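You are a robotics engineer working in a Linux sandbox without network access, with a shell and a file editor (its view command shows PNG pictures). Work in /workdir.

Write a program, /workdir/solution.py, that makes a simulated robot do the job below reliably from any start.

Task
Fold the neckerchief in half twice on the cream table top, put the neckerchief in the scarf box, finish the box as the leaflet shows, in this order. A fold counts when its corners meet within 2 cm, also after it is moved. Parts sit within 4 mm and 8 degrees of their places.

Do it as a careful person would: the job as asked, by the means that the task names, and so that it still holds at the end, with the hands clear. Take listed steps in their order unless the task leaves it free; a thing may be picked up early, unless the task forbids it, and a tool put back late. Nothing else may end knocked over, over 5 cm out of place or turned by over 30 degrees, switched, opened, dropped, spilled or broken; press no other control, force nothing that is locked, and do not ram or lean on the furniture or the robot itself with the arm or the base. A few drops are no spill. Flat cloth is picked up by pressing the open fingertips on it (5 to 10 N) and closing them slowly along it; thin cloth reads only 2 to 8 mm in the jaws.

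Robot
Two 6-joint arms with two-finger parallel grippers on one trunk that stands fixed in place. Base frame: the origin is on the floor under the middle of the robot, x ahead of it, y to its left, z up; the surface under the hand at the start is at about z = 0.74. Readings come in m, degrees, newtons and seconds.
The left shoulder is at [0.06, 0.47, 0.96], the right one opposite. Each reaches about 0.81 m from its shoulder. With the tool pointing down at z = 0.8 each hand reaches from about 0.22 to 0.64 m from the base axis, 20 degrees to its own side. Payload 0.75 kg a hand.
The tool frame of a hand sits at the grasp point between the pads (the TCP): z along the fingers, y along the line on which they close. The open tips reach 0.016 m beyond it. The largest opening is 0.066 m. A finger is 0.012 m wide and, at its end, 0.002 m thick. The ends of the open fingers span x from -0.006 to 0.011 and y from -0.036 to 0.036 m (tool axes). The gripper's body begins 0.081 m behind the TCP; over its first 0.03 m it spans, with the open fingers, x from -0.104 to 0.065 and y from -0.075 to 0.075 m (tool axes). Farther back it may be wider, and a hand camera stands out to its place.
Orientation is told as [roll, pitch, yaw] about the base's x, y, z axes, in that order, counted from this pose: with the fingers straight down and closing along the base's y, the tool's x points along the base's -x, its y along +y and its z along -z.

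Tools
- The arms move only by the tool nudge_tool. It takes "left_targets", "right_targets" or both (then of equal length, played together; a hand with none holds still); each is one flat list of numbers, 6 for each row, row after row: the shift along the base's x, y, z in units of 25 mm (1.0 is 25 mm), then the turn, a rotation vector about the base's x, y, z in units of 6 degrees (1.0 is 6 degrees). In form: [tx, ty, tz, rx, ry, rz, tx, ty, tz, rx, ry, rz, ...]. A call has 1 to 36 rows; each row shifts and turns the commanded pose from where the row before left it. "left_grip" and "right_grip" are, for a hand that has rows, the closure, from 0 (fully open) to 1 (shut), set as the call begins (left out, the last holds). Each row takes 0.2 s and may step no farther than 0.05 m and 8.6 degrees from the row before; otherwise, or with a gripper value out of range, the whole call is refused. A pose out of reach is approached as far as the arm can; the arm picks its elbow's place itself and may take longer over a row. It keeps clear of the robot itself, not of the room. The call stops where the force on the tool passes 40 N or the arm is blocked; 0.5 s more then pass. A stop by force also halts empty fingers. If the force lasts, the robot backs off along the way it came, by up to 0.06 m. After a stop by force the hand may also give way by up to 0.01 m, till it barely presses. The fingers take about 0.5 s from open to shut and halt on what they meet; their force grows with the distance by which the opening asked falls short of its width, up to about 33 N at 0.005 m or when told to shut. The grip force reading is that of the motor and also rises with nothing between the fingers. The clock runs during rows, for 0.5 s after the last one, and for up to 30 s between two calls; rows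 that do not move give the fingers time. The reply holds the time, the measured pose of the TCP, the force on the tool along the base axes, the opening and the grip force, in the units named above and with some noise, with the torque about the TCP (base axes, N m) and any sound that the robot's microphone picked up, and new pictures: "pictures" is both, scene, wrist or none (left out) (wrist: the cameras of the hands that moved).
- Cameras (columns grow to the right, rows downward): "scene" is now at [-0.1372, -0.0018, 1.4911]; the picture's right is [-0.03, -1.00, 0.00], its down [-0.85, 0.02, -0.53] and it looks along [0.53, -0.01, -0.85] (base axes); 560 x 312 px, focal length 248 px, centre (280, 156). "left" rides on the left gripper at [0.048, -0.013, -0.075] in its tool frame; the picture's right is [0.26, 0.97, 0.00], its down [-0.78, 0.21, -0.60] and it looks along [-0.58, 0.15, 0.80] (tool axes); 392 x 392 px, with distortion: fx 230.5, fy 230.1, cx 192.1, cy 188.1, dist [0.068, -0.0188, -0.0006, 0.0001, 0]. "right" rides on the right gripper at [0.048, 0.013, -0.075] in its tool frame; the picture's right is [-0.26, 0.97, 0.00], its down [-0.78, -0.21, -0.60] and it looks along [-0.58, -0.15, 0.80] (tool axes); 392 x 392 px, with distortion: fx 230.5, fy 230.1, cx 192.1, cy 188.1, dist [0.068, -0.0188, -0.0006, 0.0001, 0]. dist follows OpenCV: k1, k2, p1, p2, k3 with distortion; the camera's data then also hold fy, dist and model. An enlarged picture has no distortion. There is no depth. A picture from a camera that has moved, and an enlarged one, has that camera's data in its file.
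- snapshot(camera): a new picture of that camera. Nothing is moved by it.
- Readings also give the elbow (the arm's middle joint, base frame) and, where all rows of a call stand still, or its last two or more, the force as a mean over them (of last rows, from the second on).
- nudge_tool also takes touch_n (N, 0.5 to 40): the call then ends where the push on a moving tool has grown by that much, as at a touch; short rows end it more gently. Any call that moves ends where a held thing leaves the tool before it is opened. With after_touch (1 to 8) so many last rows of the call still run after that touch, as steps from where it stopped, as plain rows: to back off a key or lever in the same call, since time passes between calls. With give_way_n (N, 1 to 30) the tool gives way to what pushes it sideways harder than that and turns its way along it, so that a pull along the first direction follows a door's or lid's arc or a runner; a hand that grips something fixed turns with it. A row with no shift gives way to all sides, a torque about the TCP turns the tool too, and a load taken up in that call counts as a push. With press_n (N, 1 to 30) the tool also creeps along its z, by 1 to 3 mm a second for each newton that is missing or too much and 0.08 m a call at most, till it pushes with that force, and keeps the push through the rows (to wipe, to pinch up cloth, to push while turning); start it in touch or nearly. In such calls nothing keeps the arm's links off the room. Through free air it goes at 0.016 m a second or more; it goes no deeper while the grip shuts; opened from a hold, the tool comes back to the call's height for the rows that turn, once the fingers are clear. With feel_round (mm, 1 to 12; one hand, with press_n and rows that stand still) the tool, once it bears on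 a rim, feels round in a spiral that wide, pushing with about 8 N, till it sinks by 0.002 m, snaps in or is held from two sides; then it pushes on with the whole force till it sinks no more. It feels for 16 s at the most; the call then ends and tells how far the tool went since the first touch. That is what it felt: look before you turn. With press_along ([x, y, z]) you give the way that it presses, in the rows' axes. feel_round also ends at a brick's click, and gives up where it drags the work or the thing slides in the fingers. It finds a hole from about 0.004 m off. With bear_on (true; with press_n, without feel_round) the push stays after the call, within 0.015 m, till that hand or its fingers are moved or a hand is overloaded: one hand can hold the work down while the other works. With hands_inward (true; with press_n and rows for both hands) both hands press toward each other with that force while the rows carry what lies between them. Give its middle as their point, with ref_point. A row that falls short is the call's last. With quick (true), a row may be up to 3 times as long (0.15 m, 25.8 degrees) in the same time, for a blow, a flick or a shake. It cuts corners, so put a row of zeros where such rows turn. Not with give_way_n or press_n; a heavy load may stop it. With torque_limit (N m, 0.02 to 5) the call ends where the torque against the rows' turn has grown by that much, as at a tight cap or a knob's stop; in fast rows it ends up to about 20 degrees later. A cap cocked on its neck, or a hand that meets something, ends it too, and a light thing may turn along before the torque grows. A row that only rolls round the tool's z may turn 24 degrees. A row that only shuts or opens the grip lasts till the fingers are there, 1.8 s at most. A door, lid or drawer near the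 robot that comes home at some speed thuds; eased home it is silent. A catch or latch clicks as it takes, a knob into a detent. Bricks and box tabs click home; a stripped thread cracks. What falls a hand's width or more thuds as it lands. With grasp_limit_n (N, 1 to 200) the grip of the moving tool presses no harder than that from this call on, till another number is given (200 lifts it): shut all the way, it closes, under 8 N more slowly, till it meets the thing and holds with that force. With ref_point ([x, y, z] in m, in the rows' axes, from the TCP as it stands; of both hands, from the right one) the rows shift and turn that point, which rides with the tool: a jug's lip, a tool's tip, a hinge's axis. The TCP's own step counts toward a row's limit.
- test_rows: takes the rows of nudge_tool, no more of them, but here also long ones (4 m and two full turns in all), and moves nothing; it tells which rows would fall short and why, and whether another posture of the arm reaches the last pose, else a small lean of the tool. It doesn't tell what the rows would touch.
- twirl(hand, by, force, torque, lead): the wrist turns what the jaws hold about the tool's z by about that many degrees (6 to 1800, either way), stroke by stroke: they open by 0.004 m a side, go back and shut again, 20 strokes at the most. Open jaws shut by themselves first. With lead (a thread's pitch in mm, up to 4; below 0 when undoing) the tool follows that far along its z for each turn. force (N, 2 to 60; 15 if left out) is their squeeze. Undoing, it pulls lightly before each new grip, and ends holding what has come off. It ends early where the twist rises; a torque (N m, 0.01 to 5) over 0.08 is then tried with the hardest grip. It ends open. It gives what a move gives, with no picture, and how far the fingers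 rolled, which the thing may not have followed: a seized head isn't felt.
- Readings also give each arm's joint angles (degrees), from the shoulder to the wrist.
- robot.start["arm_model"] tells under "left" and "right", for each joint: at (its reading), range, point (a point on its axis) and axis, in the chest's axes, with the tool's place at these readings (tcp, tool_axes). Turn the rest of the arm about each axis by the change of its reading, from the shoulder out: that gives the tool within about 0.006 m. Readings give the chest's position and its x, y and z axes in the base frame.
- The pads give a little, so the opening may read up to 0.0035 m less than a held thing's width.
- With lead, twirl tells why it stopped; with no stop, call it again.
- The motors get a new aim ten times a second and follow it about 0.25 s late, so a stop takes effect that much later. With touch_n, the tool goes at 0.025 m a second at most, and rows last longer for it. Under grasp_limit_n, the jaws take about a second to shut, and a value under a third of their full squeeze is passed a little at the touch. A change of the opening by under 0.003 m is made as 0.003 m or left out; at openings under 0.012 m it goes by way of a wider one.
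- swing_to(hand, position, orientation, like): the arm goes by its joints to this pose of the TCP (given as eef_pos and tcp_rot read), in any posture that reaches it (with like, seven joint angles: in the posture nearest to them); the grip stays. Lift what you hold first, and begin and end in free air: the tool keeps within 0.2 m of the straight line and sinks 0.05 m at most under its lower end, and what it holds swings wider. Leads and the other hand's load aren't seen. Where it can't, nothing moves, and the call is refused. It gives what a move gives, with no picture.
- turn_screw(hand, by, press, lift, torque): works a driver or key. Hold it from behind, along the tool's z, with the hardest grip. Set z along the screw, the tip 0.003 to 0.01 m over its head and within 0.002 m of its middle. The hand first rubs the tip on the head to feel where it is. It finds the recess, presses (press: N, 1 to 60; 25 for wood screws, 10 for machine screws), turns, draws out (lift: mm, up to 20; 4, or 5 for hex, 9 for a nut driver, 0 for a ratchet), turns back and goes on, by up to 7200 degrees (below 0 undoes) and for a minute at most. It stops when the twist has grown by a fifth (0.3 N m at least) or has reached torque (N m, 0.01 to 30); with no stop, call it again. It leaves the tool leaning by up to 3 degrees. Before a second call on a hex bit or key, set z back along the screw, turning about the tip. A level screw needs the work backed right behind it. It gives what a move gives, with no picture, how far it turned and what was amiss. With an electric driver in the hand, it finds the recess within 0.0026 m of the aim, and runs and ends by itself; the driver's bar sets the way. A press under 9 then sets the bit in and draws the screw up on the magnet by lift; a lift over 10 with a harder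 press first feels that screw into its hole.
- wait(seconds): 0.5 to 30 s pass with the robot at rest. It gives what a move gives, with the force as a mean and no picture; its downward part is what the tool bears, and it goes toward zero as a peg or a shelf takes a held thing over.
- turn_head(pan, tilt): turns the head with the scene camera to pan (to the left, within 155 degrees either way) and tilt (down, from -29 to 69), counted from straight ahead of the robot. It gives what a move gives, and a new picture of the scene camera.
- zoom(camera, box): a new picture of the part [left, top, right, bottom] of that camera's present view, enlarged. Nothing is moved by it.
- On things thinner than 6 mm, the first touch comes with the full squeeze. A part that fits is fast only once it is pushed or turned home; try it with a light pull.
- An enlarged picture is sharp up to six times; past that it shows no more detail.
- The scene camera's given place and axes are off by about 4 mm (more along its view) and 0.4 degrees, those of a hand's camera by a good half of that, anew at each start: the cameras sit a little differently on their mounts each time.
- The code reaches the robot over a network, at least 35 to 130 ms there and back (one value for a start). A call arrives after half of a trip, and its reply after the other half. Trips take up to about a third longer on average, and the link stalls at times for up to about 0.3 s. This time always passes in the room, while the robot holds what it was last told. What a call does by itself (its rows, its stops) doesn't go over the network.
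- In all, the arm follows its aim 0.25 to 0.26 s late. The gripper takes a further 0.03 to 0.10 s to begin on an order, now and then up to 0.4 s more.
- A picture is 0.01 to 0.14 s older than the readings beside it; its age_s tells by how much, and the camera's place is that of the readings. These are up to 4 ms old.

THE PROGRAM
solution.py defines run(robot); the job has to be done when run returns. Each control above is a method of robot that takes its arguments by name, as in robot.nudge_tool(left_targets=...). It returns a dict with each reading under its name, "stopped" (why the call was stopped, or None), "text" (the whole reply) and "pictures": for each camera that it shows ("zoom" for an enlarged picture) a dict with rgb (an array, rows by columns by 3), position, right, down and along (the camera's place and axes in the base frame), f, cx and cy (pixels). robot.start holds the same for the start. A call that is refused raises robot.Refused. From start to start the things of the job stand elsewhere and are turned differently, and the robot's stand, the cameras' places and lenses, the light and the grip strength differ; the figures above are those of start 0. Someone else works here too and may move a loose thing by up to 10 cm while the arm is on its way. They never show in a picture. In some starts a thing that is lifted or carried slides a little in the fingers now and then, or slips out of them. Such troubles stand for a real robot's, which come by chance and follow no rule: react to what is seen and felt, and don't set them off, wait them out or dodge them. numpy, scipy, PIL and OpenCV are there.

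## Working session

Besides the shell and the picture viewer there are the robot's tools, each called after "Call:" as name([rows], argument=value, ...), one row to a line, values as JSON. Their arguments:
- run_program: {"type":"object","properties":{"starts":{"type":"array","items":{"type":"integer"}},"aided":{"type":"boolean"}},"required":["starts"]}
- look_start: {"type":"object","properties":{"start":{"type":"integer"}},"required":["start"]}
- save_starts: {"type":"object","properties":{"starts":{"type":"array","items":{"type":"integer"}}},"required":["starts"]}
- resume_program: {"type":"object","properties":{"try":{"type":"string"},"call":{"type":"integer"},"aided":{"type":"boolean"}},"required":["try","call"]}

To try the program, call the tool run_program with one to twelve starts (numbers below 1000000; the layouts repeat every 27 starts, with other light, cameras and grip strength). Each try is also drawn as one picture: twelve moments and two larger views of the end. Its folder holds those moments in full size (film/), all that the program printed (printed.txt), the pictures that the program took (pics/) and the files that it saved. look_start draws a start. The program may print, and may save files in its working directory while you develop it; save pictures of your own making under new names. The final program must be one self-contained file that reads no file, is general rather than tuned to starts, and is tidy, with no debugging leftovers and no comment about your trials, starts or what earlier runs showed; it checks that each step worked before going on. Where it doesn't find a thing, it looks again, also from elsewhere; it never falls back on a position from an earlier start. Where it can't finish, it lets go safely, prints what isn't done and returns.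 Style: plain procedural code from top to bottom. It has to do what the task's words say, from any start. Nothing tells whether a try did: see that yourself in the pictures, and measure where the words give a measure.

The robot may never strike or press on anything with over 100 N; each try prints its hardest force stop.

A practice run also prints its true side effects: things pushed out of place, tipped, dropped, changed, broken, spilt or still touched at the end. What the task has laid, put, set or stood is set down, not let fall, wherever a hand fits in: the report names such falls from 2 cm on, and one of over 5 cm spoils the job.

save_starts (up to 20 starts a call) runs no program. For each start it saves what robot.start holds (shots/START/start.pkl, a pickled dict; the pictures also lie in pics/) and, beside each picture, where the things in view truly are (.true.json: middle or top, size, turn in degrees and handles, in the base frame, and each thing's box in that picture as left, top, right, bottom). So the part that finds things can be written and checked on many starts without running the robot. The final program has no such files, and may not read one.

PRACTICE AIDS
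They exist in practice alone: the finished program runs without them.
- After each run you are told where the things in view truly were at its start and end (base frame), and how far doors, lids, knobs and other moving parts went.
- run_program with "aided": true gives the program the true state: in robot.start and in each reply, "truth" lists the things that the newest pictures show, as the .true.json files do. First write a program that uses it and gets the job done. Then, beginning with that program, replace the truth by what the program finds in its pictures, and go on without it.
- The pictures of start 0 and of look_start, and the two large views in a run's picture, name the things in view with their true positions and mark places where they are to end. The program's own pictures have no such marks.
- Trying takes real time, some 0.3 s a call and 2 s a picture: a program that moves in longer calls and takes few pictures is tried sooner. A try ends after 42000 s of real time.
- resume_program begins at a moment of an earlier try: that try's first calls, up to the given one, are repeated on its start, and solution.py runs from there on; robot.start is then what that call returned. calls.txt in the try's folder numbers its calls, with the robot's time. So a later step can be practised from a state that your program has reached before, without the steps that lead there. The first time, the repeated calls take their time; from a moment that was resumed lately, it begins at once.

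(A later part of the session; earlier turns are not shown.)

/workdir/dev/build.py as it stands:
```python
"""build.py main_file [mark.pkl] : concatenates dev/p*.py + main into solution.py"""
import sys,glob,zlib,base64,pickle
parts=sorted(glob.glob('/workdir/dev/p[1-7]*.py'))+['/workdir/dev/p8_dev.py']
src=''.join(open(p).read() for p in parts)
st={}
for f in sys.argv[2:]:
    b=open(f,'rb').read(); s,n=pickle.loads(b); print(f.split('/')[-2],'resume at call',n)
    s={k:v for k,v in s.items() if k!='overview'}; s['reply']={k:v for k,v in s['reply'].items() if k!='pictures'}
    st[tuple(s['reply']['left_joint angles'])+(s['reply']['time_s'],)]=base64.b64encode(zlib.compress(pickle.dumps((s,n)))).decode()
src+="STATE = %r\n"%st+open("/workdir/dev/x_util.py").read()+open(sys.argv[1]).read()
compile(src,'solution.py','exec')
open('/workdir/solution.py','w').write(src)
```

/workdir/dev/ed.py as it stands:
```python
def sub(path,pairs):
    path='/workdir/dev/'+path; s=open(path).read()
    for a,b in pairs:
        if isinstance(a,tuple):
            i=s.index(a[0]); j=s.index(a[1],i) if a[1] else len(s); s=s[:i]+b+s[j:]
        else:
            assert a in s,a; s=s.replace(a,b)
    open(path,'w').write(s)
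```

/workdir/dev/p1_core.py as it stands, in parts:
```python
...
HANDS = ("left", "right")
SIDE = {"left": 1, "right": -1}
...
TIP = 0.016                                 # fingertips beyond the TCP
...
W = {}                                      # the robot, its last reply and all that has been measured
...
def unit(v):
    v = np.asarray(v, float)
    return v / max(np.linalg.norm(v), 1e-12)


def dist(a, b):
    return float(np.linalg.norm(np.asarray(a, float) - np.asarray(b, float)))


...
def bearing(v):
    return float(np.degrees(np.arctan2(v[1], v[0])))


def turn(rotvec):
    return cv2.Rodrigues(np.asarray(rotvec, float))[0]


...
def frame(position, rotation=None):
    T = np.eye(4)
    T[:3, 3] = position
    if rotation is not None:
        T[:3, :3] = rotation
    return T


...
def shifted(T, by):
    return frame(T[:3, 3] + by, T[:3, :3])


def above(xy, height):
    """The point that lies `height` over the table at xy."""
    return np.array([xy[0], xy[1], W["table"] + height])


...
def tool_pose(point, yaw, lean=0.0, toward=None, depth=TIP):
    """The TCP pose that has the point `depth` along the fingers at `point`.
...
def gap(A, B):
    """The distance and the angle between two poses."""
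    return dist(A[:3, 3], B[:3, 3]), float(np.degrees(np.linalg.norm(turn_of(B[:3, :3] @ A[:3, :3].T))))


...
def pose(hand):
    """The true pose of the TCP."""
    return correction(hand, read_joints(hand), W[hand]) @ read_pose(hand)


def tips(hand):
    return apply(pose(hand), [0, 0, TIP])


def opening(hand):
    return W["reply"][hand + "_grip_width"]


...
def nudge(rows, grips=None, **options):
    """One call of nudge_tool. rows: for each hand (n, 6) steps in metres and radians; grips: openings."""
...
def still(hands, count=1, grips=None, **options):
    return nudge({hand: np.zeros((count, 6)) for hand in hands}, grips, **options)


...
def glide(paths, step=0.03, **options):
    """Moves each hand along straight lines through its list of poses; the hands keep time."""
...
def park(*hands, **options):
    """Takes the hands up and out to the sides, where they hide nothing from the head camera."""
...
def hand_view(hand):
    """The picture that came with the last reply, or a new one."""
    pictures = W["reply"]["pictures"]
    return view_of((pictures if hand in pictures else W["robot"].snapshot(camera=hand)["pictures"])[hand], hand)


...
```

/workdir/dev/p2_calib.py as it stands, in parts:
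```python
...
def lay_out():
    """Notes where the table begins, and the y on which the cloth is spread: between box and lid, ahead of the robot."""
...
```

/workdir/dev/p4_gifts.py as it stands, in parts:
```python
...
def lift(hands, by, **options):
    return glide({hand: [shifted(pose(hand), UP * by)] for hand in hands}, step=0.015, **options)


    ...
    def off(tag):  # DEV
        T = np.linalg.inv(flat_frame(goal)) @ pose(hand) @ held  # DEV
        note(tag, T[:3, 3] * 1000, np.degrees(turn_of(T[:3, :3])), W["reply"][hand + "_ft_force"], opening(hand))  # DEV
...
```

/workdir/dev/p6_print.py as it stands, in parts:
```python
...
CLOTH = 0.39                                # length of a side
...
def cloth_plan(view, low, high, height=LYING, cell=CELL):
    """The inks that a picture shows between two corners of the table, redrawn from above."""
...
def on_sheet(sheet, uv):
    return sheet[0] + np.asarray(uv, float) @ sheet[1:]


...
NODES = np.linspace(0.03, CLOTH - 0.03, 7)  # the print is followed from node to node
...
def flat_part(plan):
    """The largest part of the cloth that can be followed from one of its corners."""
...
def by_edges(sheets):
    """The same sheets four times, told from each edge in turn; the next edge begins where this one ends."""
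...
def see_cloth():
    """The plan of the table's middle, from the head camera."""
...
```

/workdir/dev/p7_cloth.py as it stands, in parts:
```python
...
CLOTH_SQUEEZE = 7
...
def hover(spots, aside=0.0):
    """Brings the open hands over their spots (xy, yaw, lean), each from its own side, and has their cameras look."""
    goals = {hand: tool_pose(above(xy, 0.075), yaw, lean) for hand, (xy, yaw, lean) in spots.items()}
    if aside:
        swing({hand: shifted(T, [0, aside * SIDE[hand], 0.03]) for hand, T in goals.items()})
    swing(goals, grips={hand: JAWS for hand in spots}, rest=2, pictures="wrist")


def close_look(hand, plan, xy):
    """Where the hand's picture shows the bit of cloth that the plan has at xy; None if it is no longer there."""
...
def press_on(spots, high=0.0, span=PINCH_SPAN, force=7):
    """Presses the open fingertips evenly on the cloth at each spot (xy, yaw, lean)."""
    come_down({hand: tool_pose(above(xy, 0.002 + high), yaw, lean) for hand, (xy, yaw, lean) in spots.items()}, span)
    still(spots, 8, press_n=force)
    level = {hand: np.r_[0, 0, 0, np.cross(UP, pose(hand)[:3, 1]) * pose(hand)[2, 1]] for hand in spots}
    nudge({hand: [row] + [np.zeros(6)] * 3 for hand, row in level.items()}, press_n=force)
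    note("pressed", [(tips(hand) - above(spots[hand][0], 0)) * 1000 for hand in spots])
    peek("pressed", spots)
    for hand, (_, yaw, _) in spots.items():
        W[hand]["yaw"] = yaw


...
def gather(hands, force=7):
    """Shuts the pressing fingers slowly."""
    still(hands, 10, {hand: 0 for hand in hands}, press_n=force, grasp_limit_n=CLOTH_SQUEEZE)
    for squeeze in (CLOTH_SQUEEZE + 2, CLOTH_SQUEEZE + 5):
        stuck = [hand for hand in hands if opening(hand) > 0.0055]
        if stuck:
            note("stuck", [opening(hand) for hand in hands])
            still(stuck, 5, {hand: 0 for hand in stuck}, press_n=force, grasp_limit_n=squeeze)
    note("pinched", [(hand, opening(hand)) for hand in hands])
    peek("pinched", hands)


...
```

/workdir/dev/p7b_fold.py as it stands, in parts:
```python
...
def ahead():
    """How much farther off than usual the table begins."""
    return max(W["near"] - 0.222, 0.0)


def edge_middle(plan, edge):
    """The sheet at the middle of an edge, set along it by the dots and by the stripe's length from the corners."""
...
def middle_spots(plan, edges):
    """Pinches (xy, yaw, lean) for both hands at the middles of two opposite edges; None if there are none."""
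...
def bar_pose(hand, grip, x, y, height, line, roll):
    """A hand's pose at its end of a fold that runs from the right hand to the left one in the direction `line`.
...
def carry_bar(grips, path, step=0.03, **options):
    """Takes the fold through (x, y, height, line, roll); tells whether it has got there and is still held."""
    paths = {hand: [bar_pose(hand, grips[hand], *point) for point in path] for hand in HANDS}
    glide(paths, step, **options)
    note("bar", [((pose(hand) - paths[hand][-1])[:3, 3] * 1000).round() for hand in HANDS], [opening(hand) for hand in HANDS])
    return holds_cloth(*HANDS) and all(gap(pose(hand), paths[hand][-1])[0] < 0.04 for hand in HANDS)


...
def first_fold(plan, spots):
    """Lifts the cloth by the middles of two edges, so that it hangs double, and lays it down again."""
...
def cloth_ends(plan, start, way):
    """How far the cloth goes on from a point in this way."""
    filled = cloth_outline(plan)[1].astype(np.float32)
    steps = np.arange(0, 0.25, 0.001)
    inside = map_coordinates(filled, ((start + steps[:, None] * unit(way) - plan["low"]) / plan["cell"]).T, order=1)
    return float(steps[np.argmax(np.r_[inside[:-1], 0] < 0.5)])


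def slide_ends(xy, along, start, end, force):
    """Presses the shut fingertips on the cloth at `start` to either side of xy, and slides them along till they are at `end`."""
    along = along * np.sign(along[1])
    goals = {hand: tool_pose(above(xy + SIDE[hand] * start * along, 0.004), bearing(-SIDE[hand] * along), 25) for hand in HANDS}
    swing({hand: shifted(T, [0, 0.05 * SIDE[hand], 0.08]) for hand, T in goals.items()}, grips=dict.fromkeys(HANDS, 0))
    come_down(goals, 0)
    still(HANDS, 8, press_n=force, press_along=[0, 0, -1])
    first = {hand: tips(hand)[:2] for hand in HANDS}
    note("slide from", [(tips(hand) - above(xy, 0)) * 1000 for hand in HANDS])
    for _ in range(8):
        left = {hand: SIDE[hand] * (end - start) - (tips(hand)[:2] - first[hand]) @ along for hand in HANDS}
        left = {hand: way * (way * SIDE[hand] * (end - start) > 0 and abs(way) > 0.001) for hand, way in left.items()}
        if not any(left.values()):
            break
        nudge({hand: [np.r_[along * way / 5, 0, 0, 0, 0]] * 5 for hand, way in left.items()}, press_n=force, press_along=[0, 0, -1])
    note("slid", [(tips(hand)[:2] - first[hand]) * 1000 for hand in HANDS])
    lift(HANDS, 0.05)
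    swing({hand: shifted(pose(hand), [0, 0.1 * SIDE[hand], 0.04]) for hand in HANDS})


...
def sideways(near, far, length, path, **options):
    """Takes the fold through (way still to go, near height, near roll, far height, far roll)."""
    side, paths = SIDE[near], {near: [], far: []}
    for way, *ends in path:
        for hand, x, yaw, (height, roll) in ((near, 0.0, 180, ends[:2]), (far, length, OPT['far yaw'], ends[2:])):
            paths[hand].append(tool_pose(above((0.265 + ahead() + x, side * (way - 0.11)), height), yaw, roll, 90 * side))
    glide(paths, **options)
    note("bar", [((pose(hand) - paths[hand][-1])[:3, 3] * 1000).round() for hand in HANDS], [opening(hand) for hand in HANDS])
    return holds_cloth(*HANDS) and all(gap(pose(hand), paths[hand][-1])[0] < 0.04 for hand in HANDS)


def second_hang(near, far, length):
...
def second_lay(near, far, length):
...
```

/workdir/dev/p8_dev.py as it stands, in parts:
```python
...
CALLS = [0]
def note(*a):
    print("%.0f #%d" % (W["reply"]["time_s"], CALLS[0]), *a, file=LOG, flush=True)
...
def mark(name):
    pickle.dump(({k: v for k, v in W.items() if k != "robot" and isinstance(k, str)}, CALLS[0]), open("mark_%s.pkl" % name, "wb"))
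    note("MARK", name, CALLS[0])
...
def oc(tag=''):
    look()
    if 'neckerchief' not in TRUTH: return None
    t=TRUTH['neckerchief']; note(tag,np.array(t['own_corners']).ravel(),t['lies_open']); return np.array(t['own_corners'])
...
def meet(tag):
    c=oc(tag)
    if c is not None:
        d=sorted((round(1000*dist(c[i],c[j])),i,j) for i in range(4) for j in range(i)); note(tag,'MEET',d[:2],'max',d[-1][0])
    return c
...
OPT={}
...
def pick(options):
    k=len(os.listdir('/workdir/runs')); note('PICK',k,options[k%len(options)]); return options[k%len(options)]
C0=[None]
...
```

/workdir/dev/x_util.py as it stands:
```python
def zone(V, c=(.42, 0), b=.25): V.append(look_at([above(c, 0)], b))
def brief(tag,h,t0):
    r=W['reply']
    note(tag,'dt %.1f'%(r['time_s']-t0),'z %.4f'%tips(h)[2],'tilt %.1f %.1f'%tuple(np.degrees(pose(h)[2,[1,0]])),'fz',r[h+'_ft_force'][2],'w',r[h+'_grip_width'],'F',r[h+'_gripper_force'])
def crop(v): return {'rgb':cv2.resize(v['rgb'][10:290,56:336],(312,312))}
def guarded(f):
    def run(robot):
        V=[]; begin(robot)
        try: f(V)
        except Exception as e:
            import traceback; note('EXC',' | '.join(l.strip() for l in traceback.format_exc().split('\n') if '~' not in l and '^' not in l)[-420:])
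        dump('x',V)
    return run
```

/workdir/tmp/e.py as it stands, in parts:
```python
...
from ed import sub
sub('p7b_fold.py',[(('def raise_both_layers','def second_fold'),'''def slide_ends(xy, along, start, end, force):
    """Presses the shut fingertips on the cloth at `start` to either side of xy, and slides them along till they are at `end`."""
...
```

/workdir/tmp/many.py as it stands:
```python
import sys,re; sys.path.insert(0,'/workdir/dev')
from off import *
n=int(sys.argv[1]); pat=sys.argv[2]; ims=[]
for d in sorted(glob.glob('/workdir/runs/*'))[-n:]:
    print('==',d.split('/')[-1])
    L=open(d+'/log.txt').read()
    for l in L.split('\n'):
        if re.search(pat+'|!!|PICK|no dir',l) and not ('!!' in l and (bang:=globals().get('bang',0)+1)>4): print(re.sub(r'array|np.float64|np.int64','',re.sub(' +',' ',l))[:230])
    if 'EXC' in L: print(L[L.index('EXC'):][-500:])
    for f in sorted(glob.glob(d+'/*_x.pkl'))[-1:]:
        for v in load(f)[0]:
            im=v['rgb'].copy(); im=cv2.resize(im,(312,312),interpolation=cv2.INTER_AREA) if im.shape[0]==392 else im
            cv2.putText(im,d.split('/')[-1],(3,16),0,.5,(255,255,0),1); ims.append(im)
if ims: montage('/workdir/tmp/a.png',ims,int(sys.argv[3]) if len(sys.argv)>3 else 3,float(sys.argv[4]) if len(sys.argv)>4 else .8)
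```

```bash
cd /workdir; python3 tmp/many.py 3 'DRAWN|MEET|slide|moved|shut|lifted \[0.00|pinched|length| at |hangB' 5 .6
```

```text
== 082_start19
322 #177 PICK 102 p1
338 #186 at [-13.595 0.421 6.26 ]
340 #187 slide [-0.648 -0.043 5.682] [13.7, 11.0, 6.7]
342 #188 slide [-7.985 -2.743 5.674] [16.3, 11.6, 6.1]
344 #189 slide [-19.684 -5.92 5.761] [15.4, 9.8, 6.3]
346 #190 slide [-22.919 -6.639 5.538] [15.7, 9.2, 5.3]
346 #193 DRAWN pushed [ 1. -4. 1. -5. 0. 2. 0. 1.]
351 #196 !! nudge_tool stopped in row 1 (right hand): the held thing left the tool; the commanded pose is now the measured one []
357 #199 shut 0.0085 [-24.152 -4.136 -3.374]
357 #201 DRAWN closed [ 2. -8. 1. -10. 0. 6. 0. 6.]
380 #213 pinched [('left', 0.0035)]
382 #214 lifted [0.0027, 0.0018]
382 #215 DRAWN lifted [-17. -11. -17. -14. -36. 7. -34. 6.]
382 #215 length 0.14374013657517665
390 #222 hangB [0.395 0.191 0.741 0.492 0.144 0.779 0.473 0.137 0.741 0.396 0.081 0.742] 0.11
392 #224 laid2 MEET [(27, 2, 1), (81, 3, 0)] max 106
404 #230 fold2 MEET [(27, 2, 1), (81, 3, 0)] max 106
== 083_start19
322 #177 PICK 103 p2
338 #186 at [-11.904 0.52 9.202]
340 #187 slide [-0.724 0.429 8.998] [14.0, 10.2, 6.6]
342 #188 slide [-9.052 -2.734 9.089] [16.6, 10.4, 6.0]
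344 #189 slide [-19.745 -5.472 8.919] [16.3, 9.0, 6.5]
346 #190 slide [-24.573 -6.272 8.835] [17.0, 8.1, 6.3]
346 #193 DRAWN pushed [ 1. -3. 1. -4. 0. 1. 0. 1.]
356 #199 shut 0.0022 [-45.54 2.383 -4.343]
356 #201 DRAWN closed [ 3. -19. 1. -19. 8. 29. 4. 17.]
381 #214 pinched [('left', 0.0029)]
382 #215 lifted [0.0027, 0.0022]
382 #216 DRAWN lifted [-22. -12. -25. -12. -24. 29. -28. 18.]
382 #216 length 0.11633382229051903
390 #223 hangB [0.407 0.137 0.741 0.481 0.159 0.77 0.437 0.09 0.742 0.386 0.108 0.741] 0.08
392 #225 laid2 MEET [(25, 3, 0), (46, 1, 0)] max 99
405 #231 fold2 MEET [(25, 3, 0), (45, 1, 0)] max 99
== 084_start19
322 #177 PICK 104 x
349 #192 moved [-4.138 -2.458 -0.063] 0.0197
349 #193 DRAWN pulled [ -3. -3. -5. -10. 0. 5. 0. 0.]
352 #197 DRAWN left [-2. -2. -4. -9. -6. 12. -5. 3.]
385 #219 pinched [('right', 0.002)]
385 #221 DRAWN closed [ 16. -13. 13. -21. 19. 33. 19. 24.]
405 #233 pinched [('left', 0.0022)]
406 #234 lifted [0.0022, 0.002]
406 #235 DRAWN lifted [ 4. -23. 1. -33. -12. 29. -10. 20.]
406 #235 length 0.1769871431872881
415 #242 hangB [0.505 0.14 0.754 0.485 0.159 0.764 0.402 0.095 0.741 0.479 0.122 0.741] 0.09
417 #244 laid2 MEET [(17, 3, 1), (21, 1, 0)] max 87
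429 #250 fold2 MEET [(17, 3, 1), (22, 1, 0)] max 88
```

View /workdir/tmp/a.png

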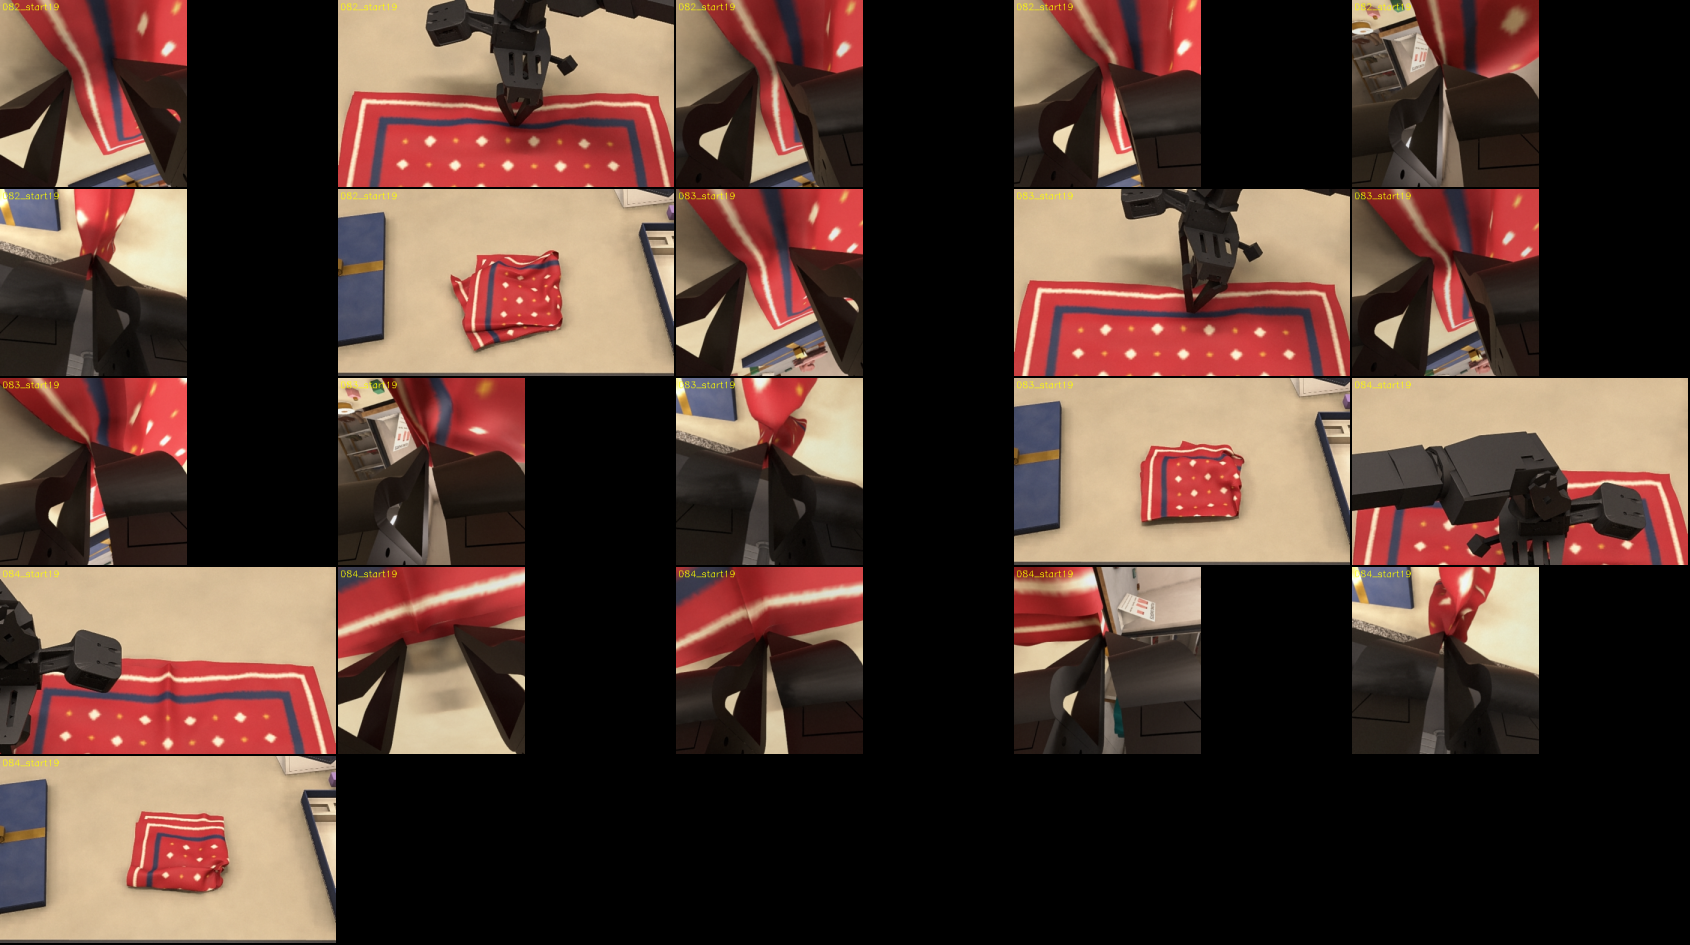

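```bash
cd /workdir
python3 - <<'E'
import sys; sys.path.insert(0,'/workdir/dev')
from ed import sub
sub('p7b_fold.py',[("""        for hand, x, yaw, (height, roll) in ((near, 0.0, 180, ends[:2]), (far, length, OPT['far yaw'], ends[2:])):
            paths[hand].append(tool_pose(above((0.265 + ahead() + x, side * (way - 0.11)), height), yaw, roll, 90 * side))
""","""        for hand, x, yaw, lean, (height, roll) in ((near, 0.0, 180, 0, ends[:2]), (far, length, 0, OPT["far lean"], ends[2:])):
            point = above((0.265 + ahead() + x, side * (way - 0.11)), height)
            R = turn([np.radians(roll * side), 0, 0]) @ tool_pose(point, yaw, lean)[:3, :3]
            paths[hand].append(frame(point - TIP * R[:, 2], R))
"""),
("def slide_ends(",'''def edge_step(plan, xy, way):
    """How far from xy, in this way, the upper layer ends (told by its stripe) and the lowest one."""
    steps = np.arange(-0.035, 0.03, 0.0005)
    points = xy + steps[:, None, None] * way + np.linspace(-0.025, 0.025, 21)[:, None] * [-way[1], way[0]]
    ink, red = (map_coordinates(plan[part].astype(np.float32), np.moveaxis((points - plan["low"]) / plan["cell"], -1, 0), order=1).mean(1)
                for part in ("ink", "red"))
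    last = steps[np.flatnonzero(red > 0.5)[-1]] if (red > 0.5).any() else 0.0
    white = np.clip(ink - 0.3, 0, 1) * (abs(steps + 0.0172) < 0.009)
    return float(white @ steps / max(white.sum(), 1e-6)) + 0.0172, float(last)


def slide_ends(''')])
sub('p7_cloth.py',[("    still(spots, 8, press_n=force)\n","    still(spots, 8, press_n=force, press_along=[0, 0, -1])\n"),
("for hand, row in level.items()}, press_n=force)","for hand, row in level.items()}, press_n=force, press_along=[0, 0, -1])"),
("press_n=force, grasp_limit_n=CLOTH_SQUEEZE)","press_n=force, press_along=[0, 0, -1], grasp_limit_n=CLOTH_SQUEEZE)")])
E
cat > dev/m_x.py <<'E'
OPT.update(end=.32,layB=[(.235,.185,15,.18,90),(.155,.165,10,.16,90),(.08,.125,0,.11,85),(.04,.08,-6,.075,72),(.018,.05,-10,.045,60),(.006,.03,-12,.03,52),(0,.016,-12,.02,46)],
 layA=[(.235,.185,95),(.155,.165,100),(.08,.13,95),(.038,.09,78),(.018,.055,60),(.006,.03,46),(0,.016,36)])
OPT['far lean']=20
MOCKED='MOCK' in globals()
def xy_drawn(tag):
    c=oc()
    if c is not None: note('DRAWN',tag,((c-C0[0])[:,:2]*1000).round().ravel())
def read_fold():
    plan=see_cloth()
    if 'MOCK' in globals(): return plan,np.array([.455,-.045]),np.array([0,1.]),np.array([.26,-.045])
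    edge=[e for e in by_edges(flat_part(plan)) if (3,0) in e and (3,2) in e][0]; sh=edge_middle(plan,edge); fold=edge[3,2]
    al=unit(sh[1])*np.sign(sh[1][1]); rim=on_sheet(sh,(CLOTH/2,0)); inner=on_sheet(fold,(CLOTH/2,NODES[2])); spine=inner+unit(fold[2])*cloth_ends(plan,inner,fold[2])
    note('steps',[(np.array(edge_step(plan,rim+al*d,unit(rim-spine)))*1000).round(1) for d in (.15,0,-.15)])
    return plan,rim,al,spine
@guarded
def run(V):
    lay_out(); park(*HANDS); near,far='left','right'
    if CALLS[0]<160:
        plan=see_cloth()
        if 'MOCK' in globals(): spots={'left':(np.array([.44,.17]),-85,0),'right':(np.array([.44,-.19]),95,0)}; globals()['close_look']=lambda h,p,xy:xy
        else: spots=middle_spots(plan,by_edges(flat_part(plan)))
        note('ok',first_fold(plan,spots)); park(*HANDS); meet('fold1'); mark('fold1')
    else:
        plan,rim,al,spine=read_fold(); C0[0]=oc(); out=unit(rim-spine); yaw=bearing(al)-90
        spots={h:(spine+out*.038+al*.085*SIDE[h],yaw-90*SIDE[h],20) for h in HANDS}; hover(spots); press_on(spots,.004,.045,7)
        for w in (.04,.035,.03,.026,.022): nudge({h:[np.r_[-out*.0008,0,0,0,0]]*3 for h in HANDS},{h:w for h in HANDS},press_n=7,press_along=[0,0,-1])
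        xy_drawn('pulled'); lift(HANDS,.05); park(*HANDS); xy_drawn('left'); meet('stepped'); mark('stepped')
    plan,rim,al,spine=read_fold(); V.append(plan['view']); C0[0]=oc(); out=unit(rim-spine); yaw=bearing(al)-90
    hover({far:(rim,yaw,25)}); v=hand_view(far); V.append(v)
    xy=rim if 'MOCK' in globals() else close_look(far,plan,rim); top,low=(0,.01) if 'MOCK' in globals() else edge_step(cloth_plan(v,xy-.06,xy+.06,cell=.001),xy,out); note('step',top,low)
    spot=(xy+out*(low-.0095),yaw,25); press_on({far:spot},.003); V.append(hand_view(far)); gather([far]); V.append(hand_view(far)); xy_drawn('closed')
    lift([far],.015); V.append(hand_view(far)); note('far',opening(far))
    spot=(spine+out*.014,yaw-180,10); hover({near:spot},.1); press_on({near:spot},.002); gather([near]); lift(HANDS,.03); note('lifted',[opening(h) for h in HANDS]); xy_drawn('lifted')
    length=dist(tips(near)[:2],tips(far)[:2]); note('length',length)
    ok=second_hang(near,far,length); V.append(hand_view(far))
    note('ok',ok and second_lay(near,far,length)); park(*HANDS); meet('fold2'); V.append(see_cloth()['view']); mark('fold2')
E
python3 dev/build.py dev/m_x.py runs/077_start19/mark_fold1.pkl runs/046_start19/mark_pass1.pkl; python3 dev/mock.py runs/077_start19/mark_fold1.pkl;  python3 dev/mock.py runs/046_start19/mark_pass1.pkl
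```

```text
077_start19 resume at call 173
046_start19 resume at call 145
ok
ok
```

Call:
resume_program(try="077_start19", call=173, aided=true)

```text
start 19: the program ran to its end; ended at 428 s after 76 calls; force stops 0; side effects: neckerchief is still touched; picture: runs/085_start19/film.png
truly, at the start (base frame, m): neckerchief middle [0.389, -0.093, 0.758], its own corners [[0.377, -0.002, 0.741], [0.346, -0.112, 0.741], [0.334, -0.251, 0.741], [0.467, -0.023, 0.741]], 25% lying open; cream table top top [0.56, -0.05, 0.74], turned -90.0 degrees; scarf box top [0.359, -0.435, 0.744], turned -90.0 degrees; scarf box lid middle [0.416, 0.382, 0.766], turned -80.0 degrees; scent bottle middle [0.715, 0.47, 0.756], turned -85.0 degrees; cedar block middle [0.382, 0.162, 0.755], turned -165.0 degrees; ring case middle [0.647, 0.144, 0.755], turned 137.0 degrees; guest soap middle [0.582, -0.187, 0.754], turned -100.0 degrees; lip balm middle [0.594, -0.357, 0.754], turned -74.0 degrees; scarf box middle [0.39, -0.435, 0.76], turned -90.0 degrees
truly, at the end (base frame, m): neckerchief middle [0.273, -0.668, 0.906], its own corners [[0.357, -0.692, 0.845], [0.354, -0.657, 0.864], [0.34, -0.67, 0.86], [0.341, -0.69, 0.875]], 9% lying open; cream table top top [0.56, -0.05, 0.74], turned -90.0 degrees; scarf box top [0.359, -0.435, 0.744], turned -90.0 degrees; scarf box lid middle [0.416, 0.382, 0.766], turned -80.0 degrees; scent bottle middle [0.715, 0.47, 0.756], turned -85.0 degrees; cedar block middle [0.305, 0.549, 0.755], turned -90.0 degrees; ring case middle [0.622, 0.473, 0.755], turned -180.0 degrees; guest soap middle [0.601, -0.411, 0.754], turned -90.0 degrees; lip balm middle [0.596, -0.464, 0.754], turned -91.0 degrees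; scarf box middle [0.39, -0.435, 0.76], turned -90.0 degrees
```

Call:
resume_program(try="046_start19", call=145, aided=true)

```text
start 19: the program ran to its end; ended at 326 s after 37 calls; force stops 0; side effects: neckerchief is still touched; picture: runs/086_start19/film.png
truly, at the start (base frame, m): neckerchief middle [0.389, -0.093, 0.758], its own corners [[0.377, -0.002, 0.741], [0.346, -0.112, 0.741], [0.334, -0.251, 0.741], [0.467, -0.023, 0.741]], 25% lying open; cream table top top [0.56, -0.05, 0.74], turned -90.0 degrees; scarf box top [0.359, -0.435, 0.744], turned -90.0 degrees; scarf box lid middle [0.416, 0.382, 0.766], turned -80.0 degrees; scent bottle middle [0.715, 0.47, 0.756], turned -85.0 degrees; cedar block middle [0.382, 0.162, 0.755], turned -165.0 degrees; ring case middle [0.647, 0.144, 0.755], turned 137.0 degrees; guest soap middle [0.582, -0.187, 0.754], turned -100.0 degrees; lip balm middle [0.594, -0.357, 0.754], turned -74.0 degrees; scarf box middle [0.39, -0.435, 0.76], turned -90.0 degrees
truly, at the end (base frame, m): neckerchief middle [0.444, -0.175, 0.778], its own corners [[0.453, 0.021, 0.742], [0.443, 0.014, 0.742], [0.478, -0.31, 0.745], [0.48, -0.309, 0.741]], 19% lying open; cream table top top [0.56, -0.05, 0.74], turned -90.0 degrees; scarf box top [0.359, -0.435, 0.744], turned -90.0 degrees; scarf box lid middle [0.416, 0.382, 0.766], turned -80.0 degrees; scent bottle middle [0.715, 0.47, 0.756], turned -85.0 degrees; cedar block middle [0.305, 0.549, 0.755], turned -90.0 degrees; ring case middle [0.622, 0.473, 0.755], turned -180.0 degrees; guest soap middle [0.601, -0.411, 0.754], turned -90.0 degrees; lip balm middle [0.596, -0.464, 0.754], turned -91.0 degrees; scarf box middle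 [0.39, -0.435, 0.76], turned -90.0 degrees; leaflet middle [0.754, -0.485, 0.873], turned -81.0 degrees
```

```bash
cd /workdir; python3 tmp/many.py 2 'DRAWN|MEET|step|pressed|far |lifted \[0.00|pinched|length|hangB|hangA' 4 .7
```

```text
== 085_start19
322 #176 steps [([ 0.2, -4. ]), ([ 0.1, -2. ]), ([-0.2, -2. ])]
341 #187 pressed [([ 1.559, -1.374, 2.695]), ([1.37 , 1.378, 5.372])]
352 #193 DRAWN pulled [ -3. 0. -15. -7. -22. 1. -5. -4.]
360 #197 DRAWN left [ -4. 1. -18. -6. -18. 2. -1. -2.]
360 #198 stepped [ 0.446 0.154 0.744 0.437 0.146 0.744 0.433 -0.238 0.741 0.449 -0.234 0.742] 0.5
360 #198 stepped MEET [(12, 1, 0), (17, 3, 2)] max 392
360 #198 MARK stepped 198
360 #199 steps [([ 1.8, 13.5]), ([ 0.4, 18. ]), ([-1.4, 11.5])]
368 #201 step 0.0006333805255994591 0.018500000000000044
379 #210 pressed [([ 2.296, -0.709, 6.167])]
384 #212 pinched [('right', 0.0022)]
384 #214 DRAWN closed [ 19. -16. 18. -14. 27. 23. 27. 28.]
385 #216 far 0.0022
391 #218 !! nudge_tool None ['left hand out of reach, approached as far as the arm can: row 1 (row 1: the arm would meet the other arm; short by 0.02 m and 0.0 degrees)']
392 #219 !! nudge_tool None ['left hand out of reach, approached as far as the arm can: row 2 (row 2: the arm would meet the other arm; short by 0.018 m and 0.0 degrees)']
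393 #220 !! nudge_tool None ['left hand out of reach, approached as far as the arm can: row 1 (row 1: the arm would meet the other arm; short by 0.015 m and 0.0 degrees)']
394 #221 !! nudge_tool None ['left hand out of reach, approached as far as the arm can: row 1 (row 1: the arm would meet the other arm; short by 0.014 m and 0.0 degrees)']
411 #241 pressed [([-1.501, 75.537, 93.571])]
416 #242 pinched [('left', 0.0006)]
417 #243 lifted [0.0006, 0.0022]
417 #244 DRAWN lifted [ 22. -23. 25. -26. 25. 20. 25. 25.]
417 #244 length 0.1967813610543558
428 #248 fold2 MEET [(21, 2, 1), (25, 3, 2)] max 41
== 086_start19
308 #172 pressed [([ 3.214, -3.368, -0.463]), ([1.079, 1.098, 2.023])]
313 #173 pinched [('left', 0.0022), ('right', 0.0022)]
314 #174 lifted [0.0022, 0.0022]
322 #178 hangA left [0 1] [([ 9.998, 11.898, -176.609]), ([ 34.998, 13.898, -158.609])]
322 #178 hangA right [3 2] [([ 13.68 , -10.176, -162.624]), ([ 9.68 , -5.176, -180.624])]
322 #178 MARK hangA 178
326 #181 fold1 MEET [(5, 3, 2), (12, 1, 0)] max 332
EXC call last): | File "solution.py", line 2019, in run | try: f(V) | File "solution.py", line 2051, in run | plan,rim,al,spine=read_fold(); V.append(plan['view']); C0[0]=oc(); out=unit(rim-spine); yaw=bearing(al)-90 | File "solution.py", line 2034, in read_fold | edge=[e for e in by_edges(flat_part(plan)) if (3,0) in e and (3,2) in e][0]; sh=edge_middle(plan,edge); fold=edge[3,2] | IndexError: list index out of range | 
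```

View /workdir/tmp/a.png

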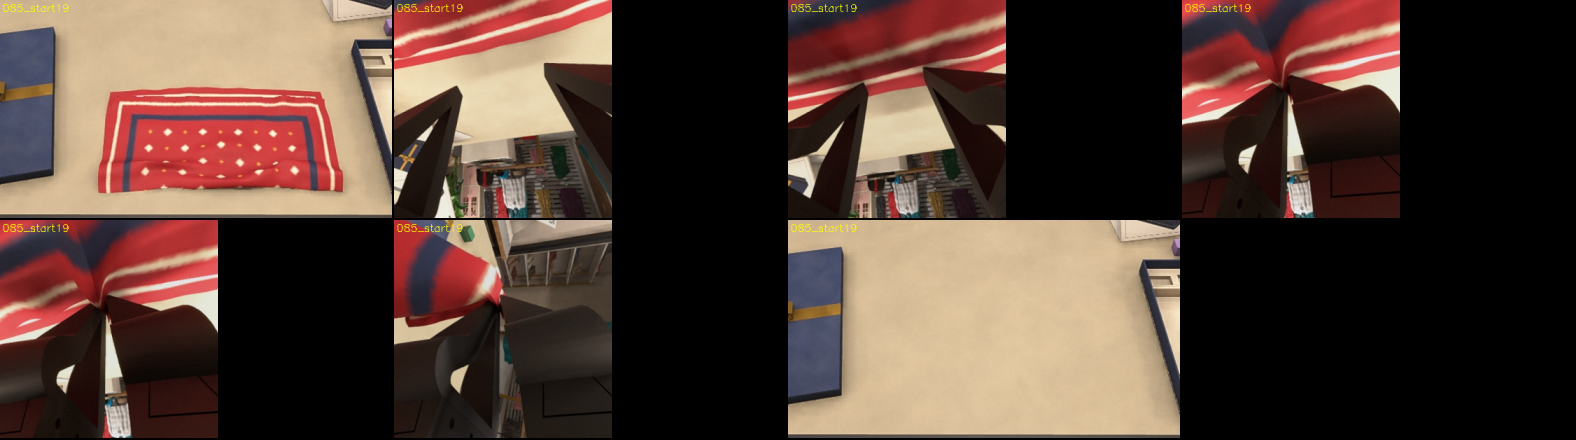

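```bash
cd /workdir
grep -v '^ \[' runs/086*/log.txt | tail -8 | cut -c1-200; python3 - <<'E'
import sys; sys.path.insert(0,'/workdir/dev')
from ed import sub
sub('m_x.py',[("OPT['far lean']=20","OPT['far lean']=0"),("(.04,.035,.03,.026,.022)","(.04,.036,.032,.028)"),
("out*(low-.0095)","out*(top-.001)"),
("    lift([far],.015); V.append(hand_view(far)); note('far',opening(far))","    p=tips(far)+[-.008,0,.012]; glide({far:[tool_pose(p,yaw,3)]},step=.01,rest=1); V.append(hand_view(far)); note('far',opening(far))"),
("    note('ok',ok and second_lay(near,far,length)); park(*HANDS)","    note('ok',ok and second_lay(near,far,length))\n    if opening(far)<.01: still(HANDS,3,dict.fromkeys(HANDS,.04))\n    park(*HANDS)")])
E
python3 dev/build.py dev/m_x.py runs/077_start19/mark_fold1.pkl; python3 dev/mock.py runs/077_start19/mark_fold1.pkl
```

```text
322 #179 !! nudge_tool None ["left hand out of reach, approached as far as the arm can: row 2 (row 2: the arm would meet the robot's body; short by 0.005 m and 0.0 degrees)"]
324 #179 bar [array([ 80.,  -7., 106.]), array([ 78.,   6., 109.])] [0.0022, 0.0022]
324 #179 ok False
324 #180 !! nudge_tool stopped in row 4 (left hand): the held thing left the tool; the commanded pose is now the measured one []
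326 #181 fold1 [ 0.453  0.021  0.742  0.443  0.014  0.742  0.478 -0.31   0.745  0.48  -0.309  0.741] 0.19
326 #181 fold1 MEET [(5, 3, 2), (12, 1, 0)] max 332
326 #181 MARK fold1 181
326 #182 EXC call last): | File "solution.py", line 2019, in run | try: f(V) | File "solution.py", line 2051, in run | plan,rim,al,spine=read_fold(); V.append(plan['view']); C0[0]=oc(); out=unit(rim-s
077_start19 resume at call 173
ok
```

Call:
resume_program(try="077_start19", call=173, aided=true)

```text
start 19: the program ran to its end; ended at 439 s after 78 calls; force stops 0; side effects: none; picture: runs/087_start19/film.png
truly, at the start (base frame, m): neckerchief middle [0.389, -0.093, 0.758], its own corners [[0.377, -0.002, 0.741], [0.346, -0.112, 0.741], [0.334, -0.251, 0.741], [0.467, -0.023, 0.741]], 25% lying open; cream table top top [0.56, -0.05, 0.74], turned -90.0 degrees; scarf box top [0.359, -0.435, 0.744], turned -90.0 degrees; scarf box lid middle [0.416, 0.382, 0.766], turned -80.0 degrees; scent bottle middle [0.715, 0.47, 0.756], turned -85.0 degrees; cedar block middle [0.382, 0.162, 0.755], turned -165.0 degrees; ring case middle [0.647, 0.144, 0.755], turned 137.0 degrees; guest soap middle [0.582, -0.187, 0.754], turned -100.0 degrees; lip balm middle [0.594, -0.357, 0.754], turned -74.0 degrees; scarf box middle [0.39, -0.435, 0.76], turned -90.0 degrees
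truly, at the end (base frame, m): neckerchief middle [0.389, -0.019, 0.751], its own corners [[0.419, 0.101, 0.744], [0.512, 0.049, 0.743], [0.474, 0.06, 0.741], [0.364, 0.037, 0.742]], 27% lying open; cream table top top [0.56, -0.05, 0.74], turned -90.0 degrees; scarf box top [0.359, -0.435, 0.744], turned -90.0 degrees; scarf box lid middle [0.416, 0.382, 0.766], turned -80.0 degrees; scent bottle middle [0.715, 0.47, 0.756], turned -85.0 degrees; cedar block middle [0.305, 0.549, 0.755], turned -90.0 degrees; ring case middle [0.622, 0.473, 0.755], turned -180.0 degrees; guest soap middle [0.601, -0.411, 0.754], turned -90.0 degrees; lip balm middle [0.596, -0.464, 0.754], turned -91.0 degrees; scarf box middle [0.39, -0.435, 0.76], turned -90.0 degrees
```

```bash
cd /workdir; python3 tmp/many.py 1 'DRAWN|MEET|step|pressed|far |lifted \[0.00|pinched|length|hangB|hangA|MARK' 4 .8
```

```text
== 087_start19
322 #176 steps [([ 0.2, -4. ]), ([ 0.1, -2. ]), ([-0.2, -2. ])]
346 #194 pressed [([ 1.054, -1.398, 2.712]), ([2.655, 0.564, 5.24 ])]
352 #199 DRAWN pulled [ -7. -4. -7. -4. -13. -1. -12. -2.]
360 #203 DRAWN left [ -7. -4. -8. -4. -16. -1. -16. -1.]
360 #204 stepped [ 0.443 0.149 0.742 0.447 0.148 0.744 0.435 -0.241 0.741 0.434 -0.233 0.741] 0.5
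360 #204 stepped MEET [(5, 1, 0), (8, 3, 2)] max 390
360 #204 MARK stepped 204
360 #205 steps [([ 0.2, -3.5]), ([ 0.1, -2. ]), ([ 0.5, -1.5])]
369 #207 step 0.00017139553983831768 -0.0009999999999999731
379 #216 pressed [([5.063, 3. , 6.931])]
385 #218 pinched [('right', 0.0021)]
385 #220 DRAWN closed [ 2. -1. 10. -14. 21. 22. 12. 12.]
386 #222 far 0.0021
392 #224 !! nudge_tool None ['left hand out of reach, approached as far as the arm can: row 4 (row 4: the arm would meet the other arm; short by 0.018 m and 0.0 degrees)']
394 #225 !! nudge_tool None ['left hand out of reach, approached as far as the arm can: row 1 (row 1: the arm would meet the other arm; short by 0.018 m and 0.0 degrees)']
395 #226 !! nudge_tool None ['left hand out of reach, approached as far as the arm can: row 2 (row 2: the arm would meet the other arm; short by 0.011 m and 0.0 degrees)']
405 #233 pressed [([-0.155, -2.417, 0.859])]
410 #234 pinched [('left', 0.0024)]
411 #235 lifted [0.0022, 0.0021]
411 #236 DRAWN lifted [-19. -6. -10. -20. -3. 24. -9. 12.]
411 #236 length 0.16652543978144096
416 #238 MARK upB 238
420 #242 hangB [0.418 0.166 0.742 0.487 0.17 0.755 0.464 0.13 0.741 0.36 0.103 0.742] 0.1
422 #244 laid2 MEET [(40, 2, 1), (69, 2, 0)] max 148
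439 #250 fold2 MEET [(40, 2, 1), (69, 2, 0)] max 148
439 #251 MARK fold2 251
```

View /workdir/tmp/a.png

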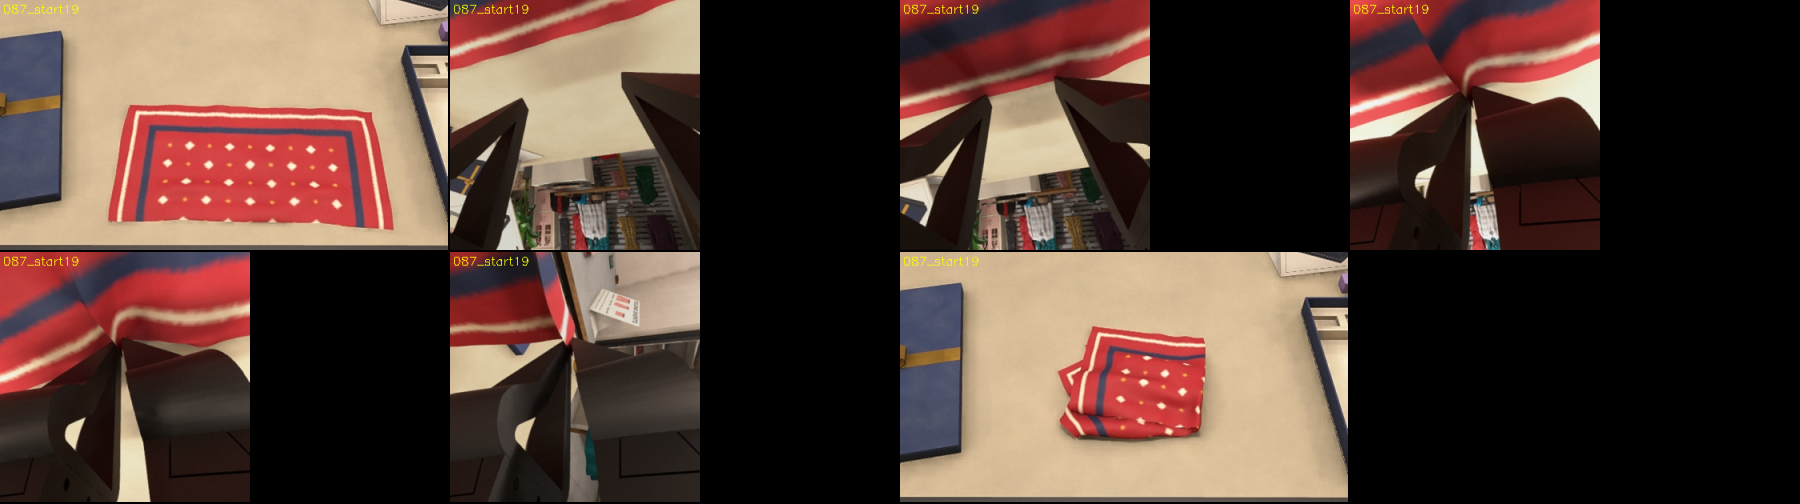

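```bash
cd /workdir
cat > dev/m_y.py <<'E'
def read_fold():
    plan=see_cloth()
    edge=[e for e in by_edges(flat_part(plan)) if (3,0) in e and (3,2) in e][0]; sh=edge_middle(plan,edge); fold=edge[3,2]
    al=unit(sh[1])*np.sign(sh[1][1]); rim=on_sheet(sh,(CLOTH/2,0)); inner=on_sheet(fold,(CLOTH/2,NODES[2])); spine=inner+unit(fold[2])*cloth_ends(plan,inner,fold[2])
    note('steps',[(np.array(edge_step(plan,rim+al*d,unit(rim-spine)))*1000).round(1) for d in (.15,.07,0,-.07,-.15)],rim,spine)
    return plan,rim,al,spine
def stag(tag):
    c=oc()
    if c is not None: note('STAG',tag,((c[0]-c[1])*1000).round(),((c[3]-c[2])*1000).round())
@guarded
def run(V):
    lay_out(); y=W['fold line']
    grips={h:min(((.182,a,0) for a in (0,180)),key=lambda g:gap(pose(h),bar_pose(h,g,.555,y,.185,90,95))[1]) for h in HANDS}
    def go(path,**o): return carry_bar(grips,[(x,y,h,90,r) for x,h,r in path],**o)
    mode=os.environ.get('MODE') or pick(['v1','v2'])
    if mode=='v1':
        go([(.59,.185,95)],rest=8); stag('hang')
        go([(.51,.165,100),(.435,.13,95),(.393,.09,78),(.373,.055,60),(.361,.03,46),(.355,.016,36)],step=.125,quick=True,rest=1)
    else:
        go([(.62,.19,100)],rest=8); stag('hang')
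        go([(.54,.165,105),(.49,.135,108)],step=.125,quick=True,rest=2); stag('touch')
        go([(.44,.13,108)],step=.015,rest=2); stag('drag')
        go([(.405,.095,82),(.38,.06,62),(.365,.03,46),(.355,.016,36)],step=.02,rest=1)
    stag('laid'); go([(.32,.014,18),(.275,.014,0)],step=.015); stag('dragged')
    still(HANDS, 3, {hand: 0.02 for hand in HANDS})
    glide({hand: [shifted(pose(hand), [-0.015, 0, 0.01]), shifted(pose(hand), [-0.01, 0, 0.09])] for hand in HANDS}, step=0.012)
    park(*HANDS); stag('free'); mark('fold1'); V.append(see_cloth()['view'])
    if 'MOCK' not in globals(): read_fold()
E
python3 dev/build.py dev/m_y.py runs/086_start19/mark_hangA.pkl; for m in v1 v2; do MODE=$m python3 dev/mock.py runs/086_start19/mark_hangA.pkl; done
```

```text
086_start19 resume at call 178
ok
ok
```

Call:
resume_program(try="086_start19", call=178, aided=true)

```text
start 19: the program ran to its end; ended at 339 s after 15 calls; force stops 0; side effects: none; picture: runs/088_start19/film.png
truly, at the start (base frame, m): neckerchief middle [0.389, -0.093, 0.758], its own corners [[0.377, -0.002, 0.741], [0.346, -0.112, 0.741], [0.334, -0.251, 0.741], [0.467, -0.023, 0.741]], 25% lying open; cream table top top [0.56, -0.05, 0.74], turned -90.0 degrees; scarf box top [0.359, -0.435, 0.744], turned -90.0 degrees; scarf box lid middle [0.416, 0.382, 0.766], turned -80.0 degrees; scent bottle middle [0.715, 0.47, 0.756], turned -85.0 degrees; cedar block middle [0.382, 0.162, 0.755], turned -165.0 degrees; ring case middle [0.647, 0.144, 0.755], turned 137.0 degrees; guest soap middle [0.582, -0.187, 0.754], turned -100.0 degrees; lip balm middle [0.594, -0.357, 0.754], turned -74.0 degrees; scarf box middle [0.39, -0.435, 0.76], turned -90.0 degrees
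truly, at the end (base frame, m): neckerchief middle [0.362, -0.046, 0.742], its own corners [[0.457, 0.148, 0.743], [0.452, 0.147, 0.744], [0.441, -0.245, 0.742], [0.453, -0.238, 0.742]], 50% lying open; cream table top top [0.56, -0.05, 0.74], turned -90.0 degrees; scarf box top [0.359, -0.435, 0.744], turned -90.0 degrees; scarf box lid middle [0.416, 0.382, 0.766], turned -80.0 degrees; scent bottle middle [0.715, 0.47, 0.756], turned -85.0 degrees; cedar block middle [0.305, 0.549, 0.755], turned -90.0 degrees; ring case middle [0.622, 0.473, 0.755], turned -180.0 degrees; guest soap middle [0.601, -0.411, 0.754], turned -90.0 degrees; lip balm middle [0.596, -0.464, 0.754], turned -91.0 degrees; scarf box middle [0.39, -0.435, 0.76], turned -90.0 degrees
```

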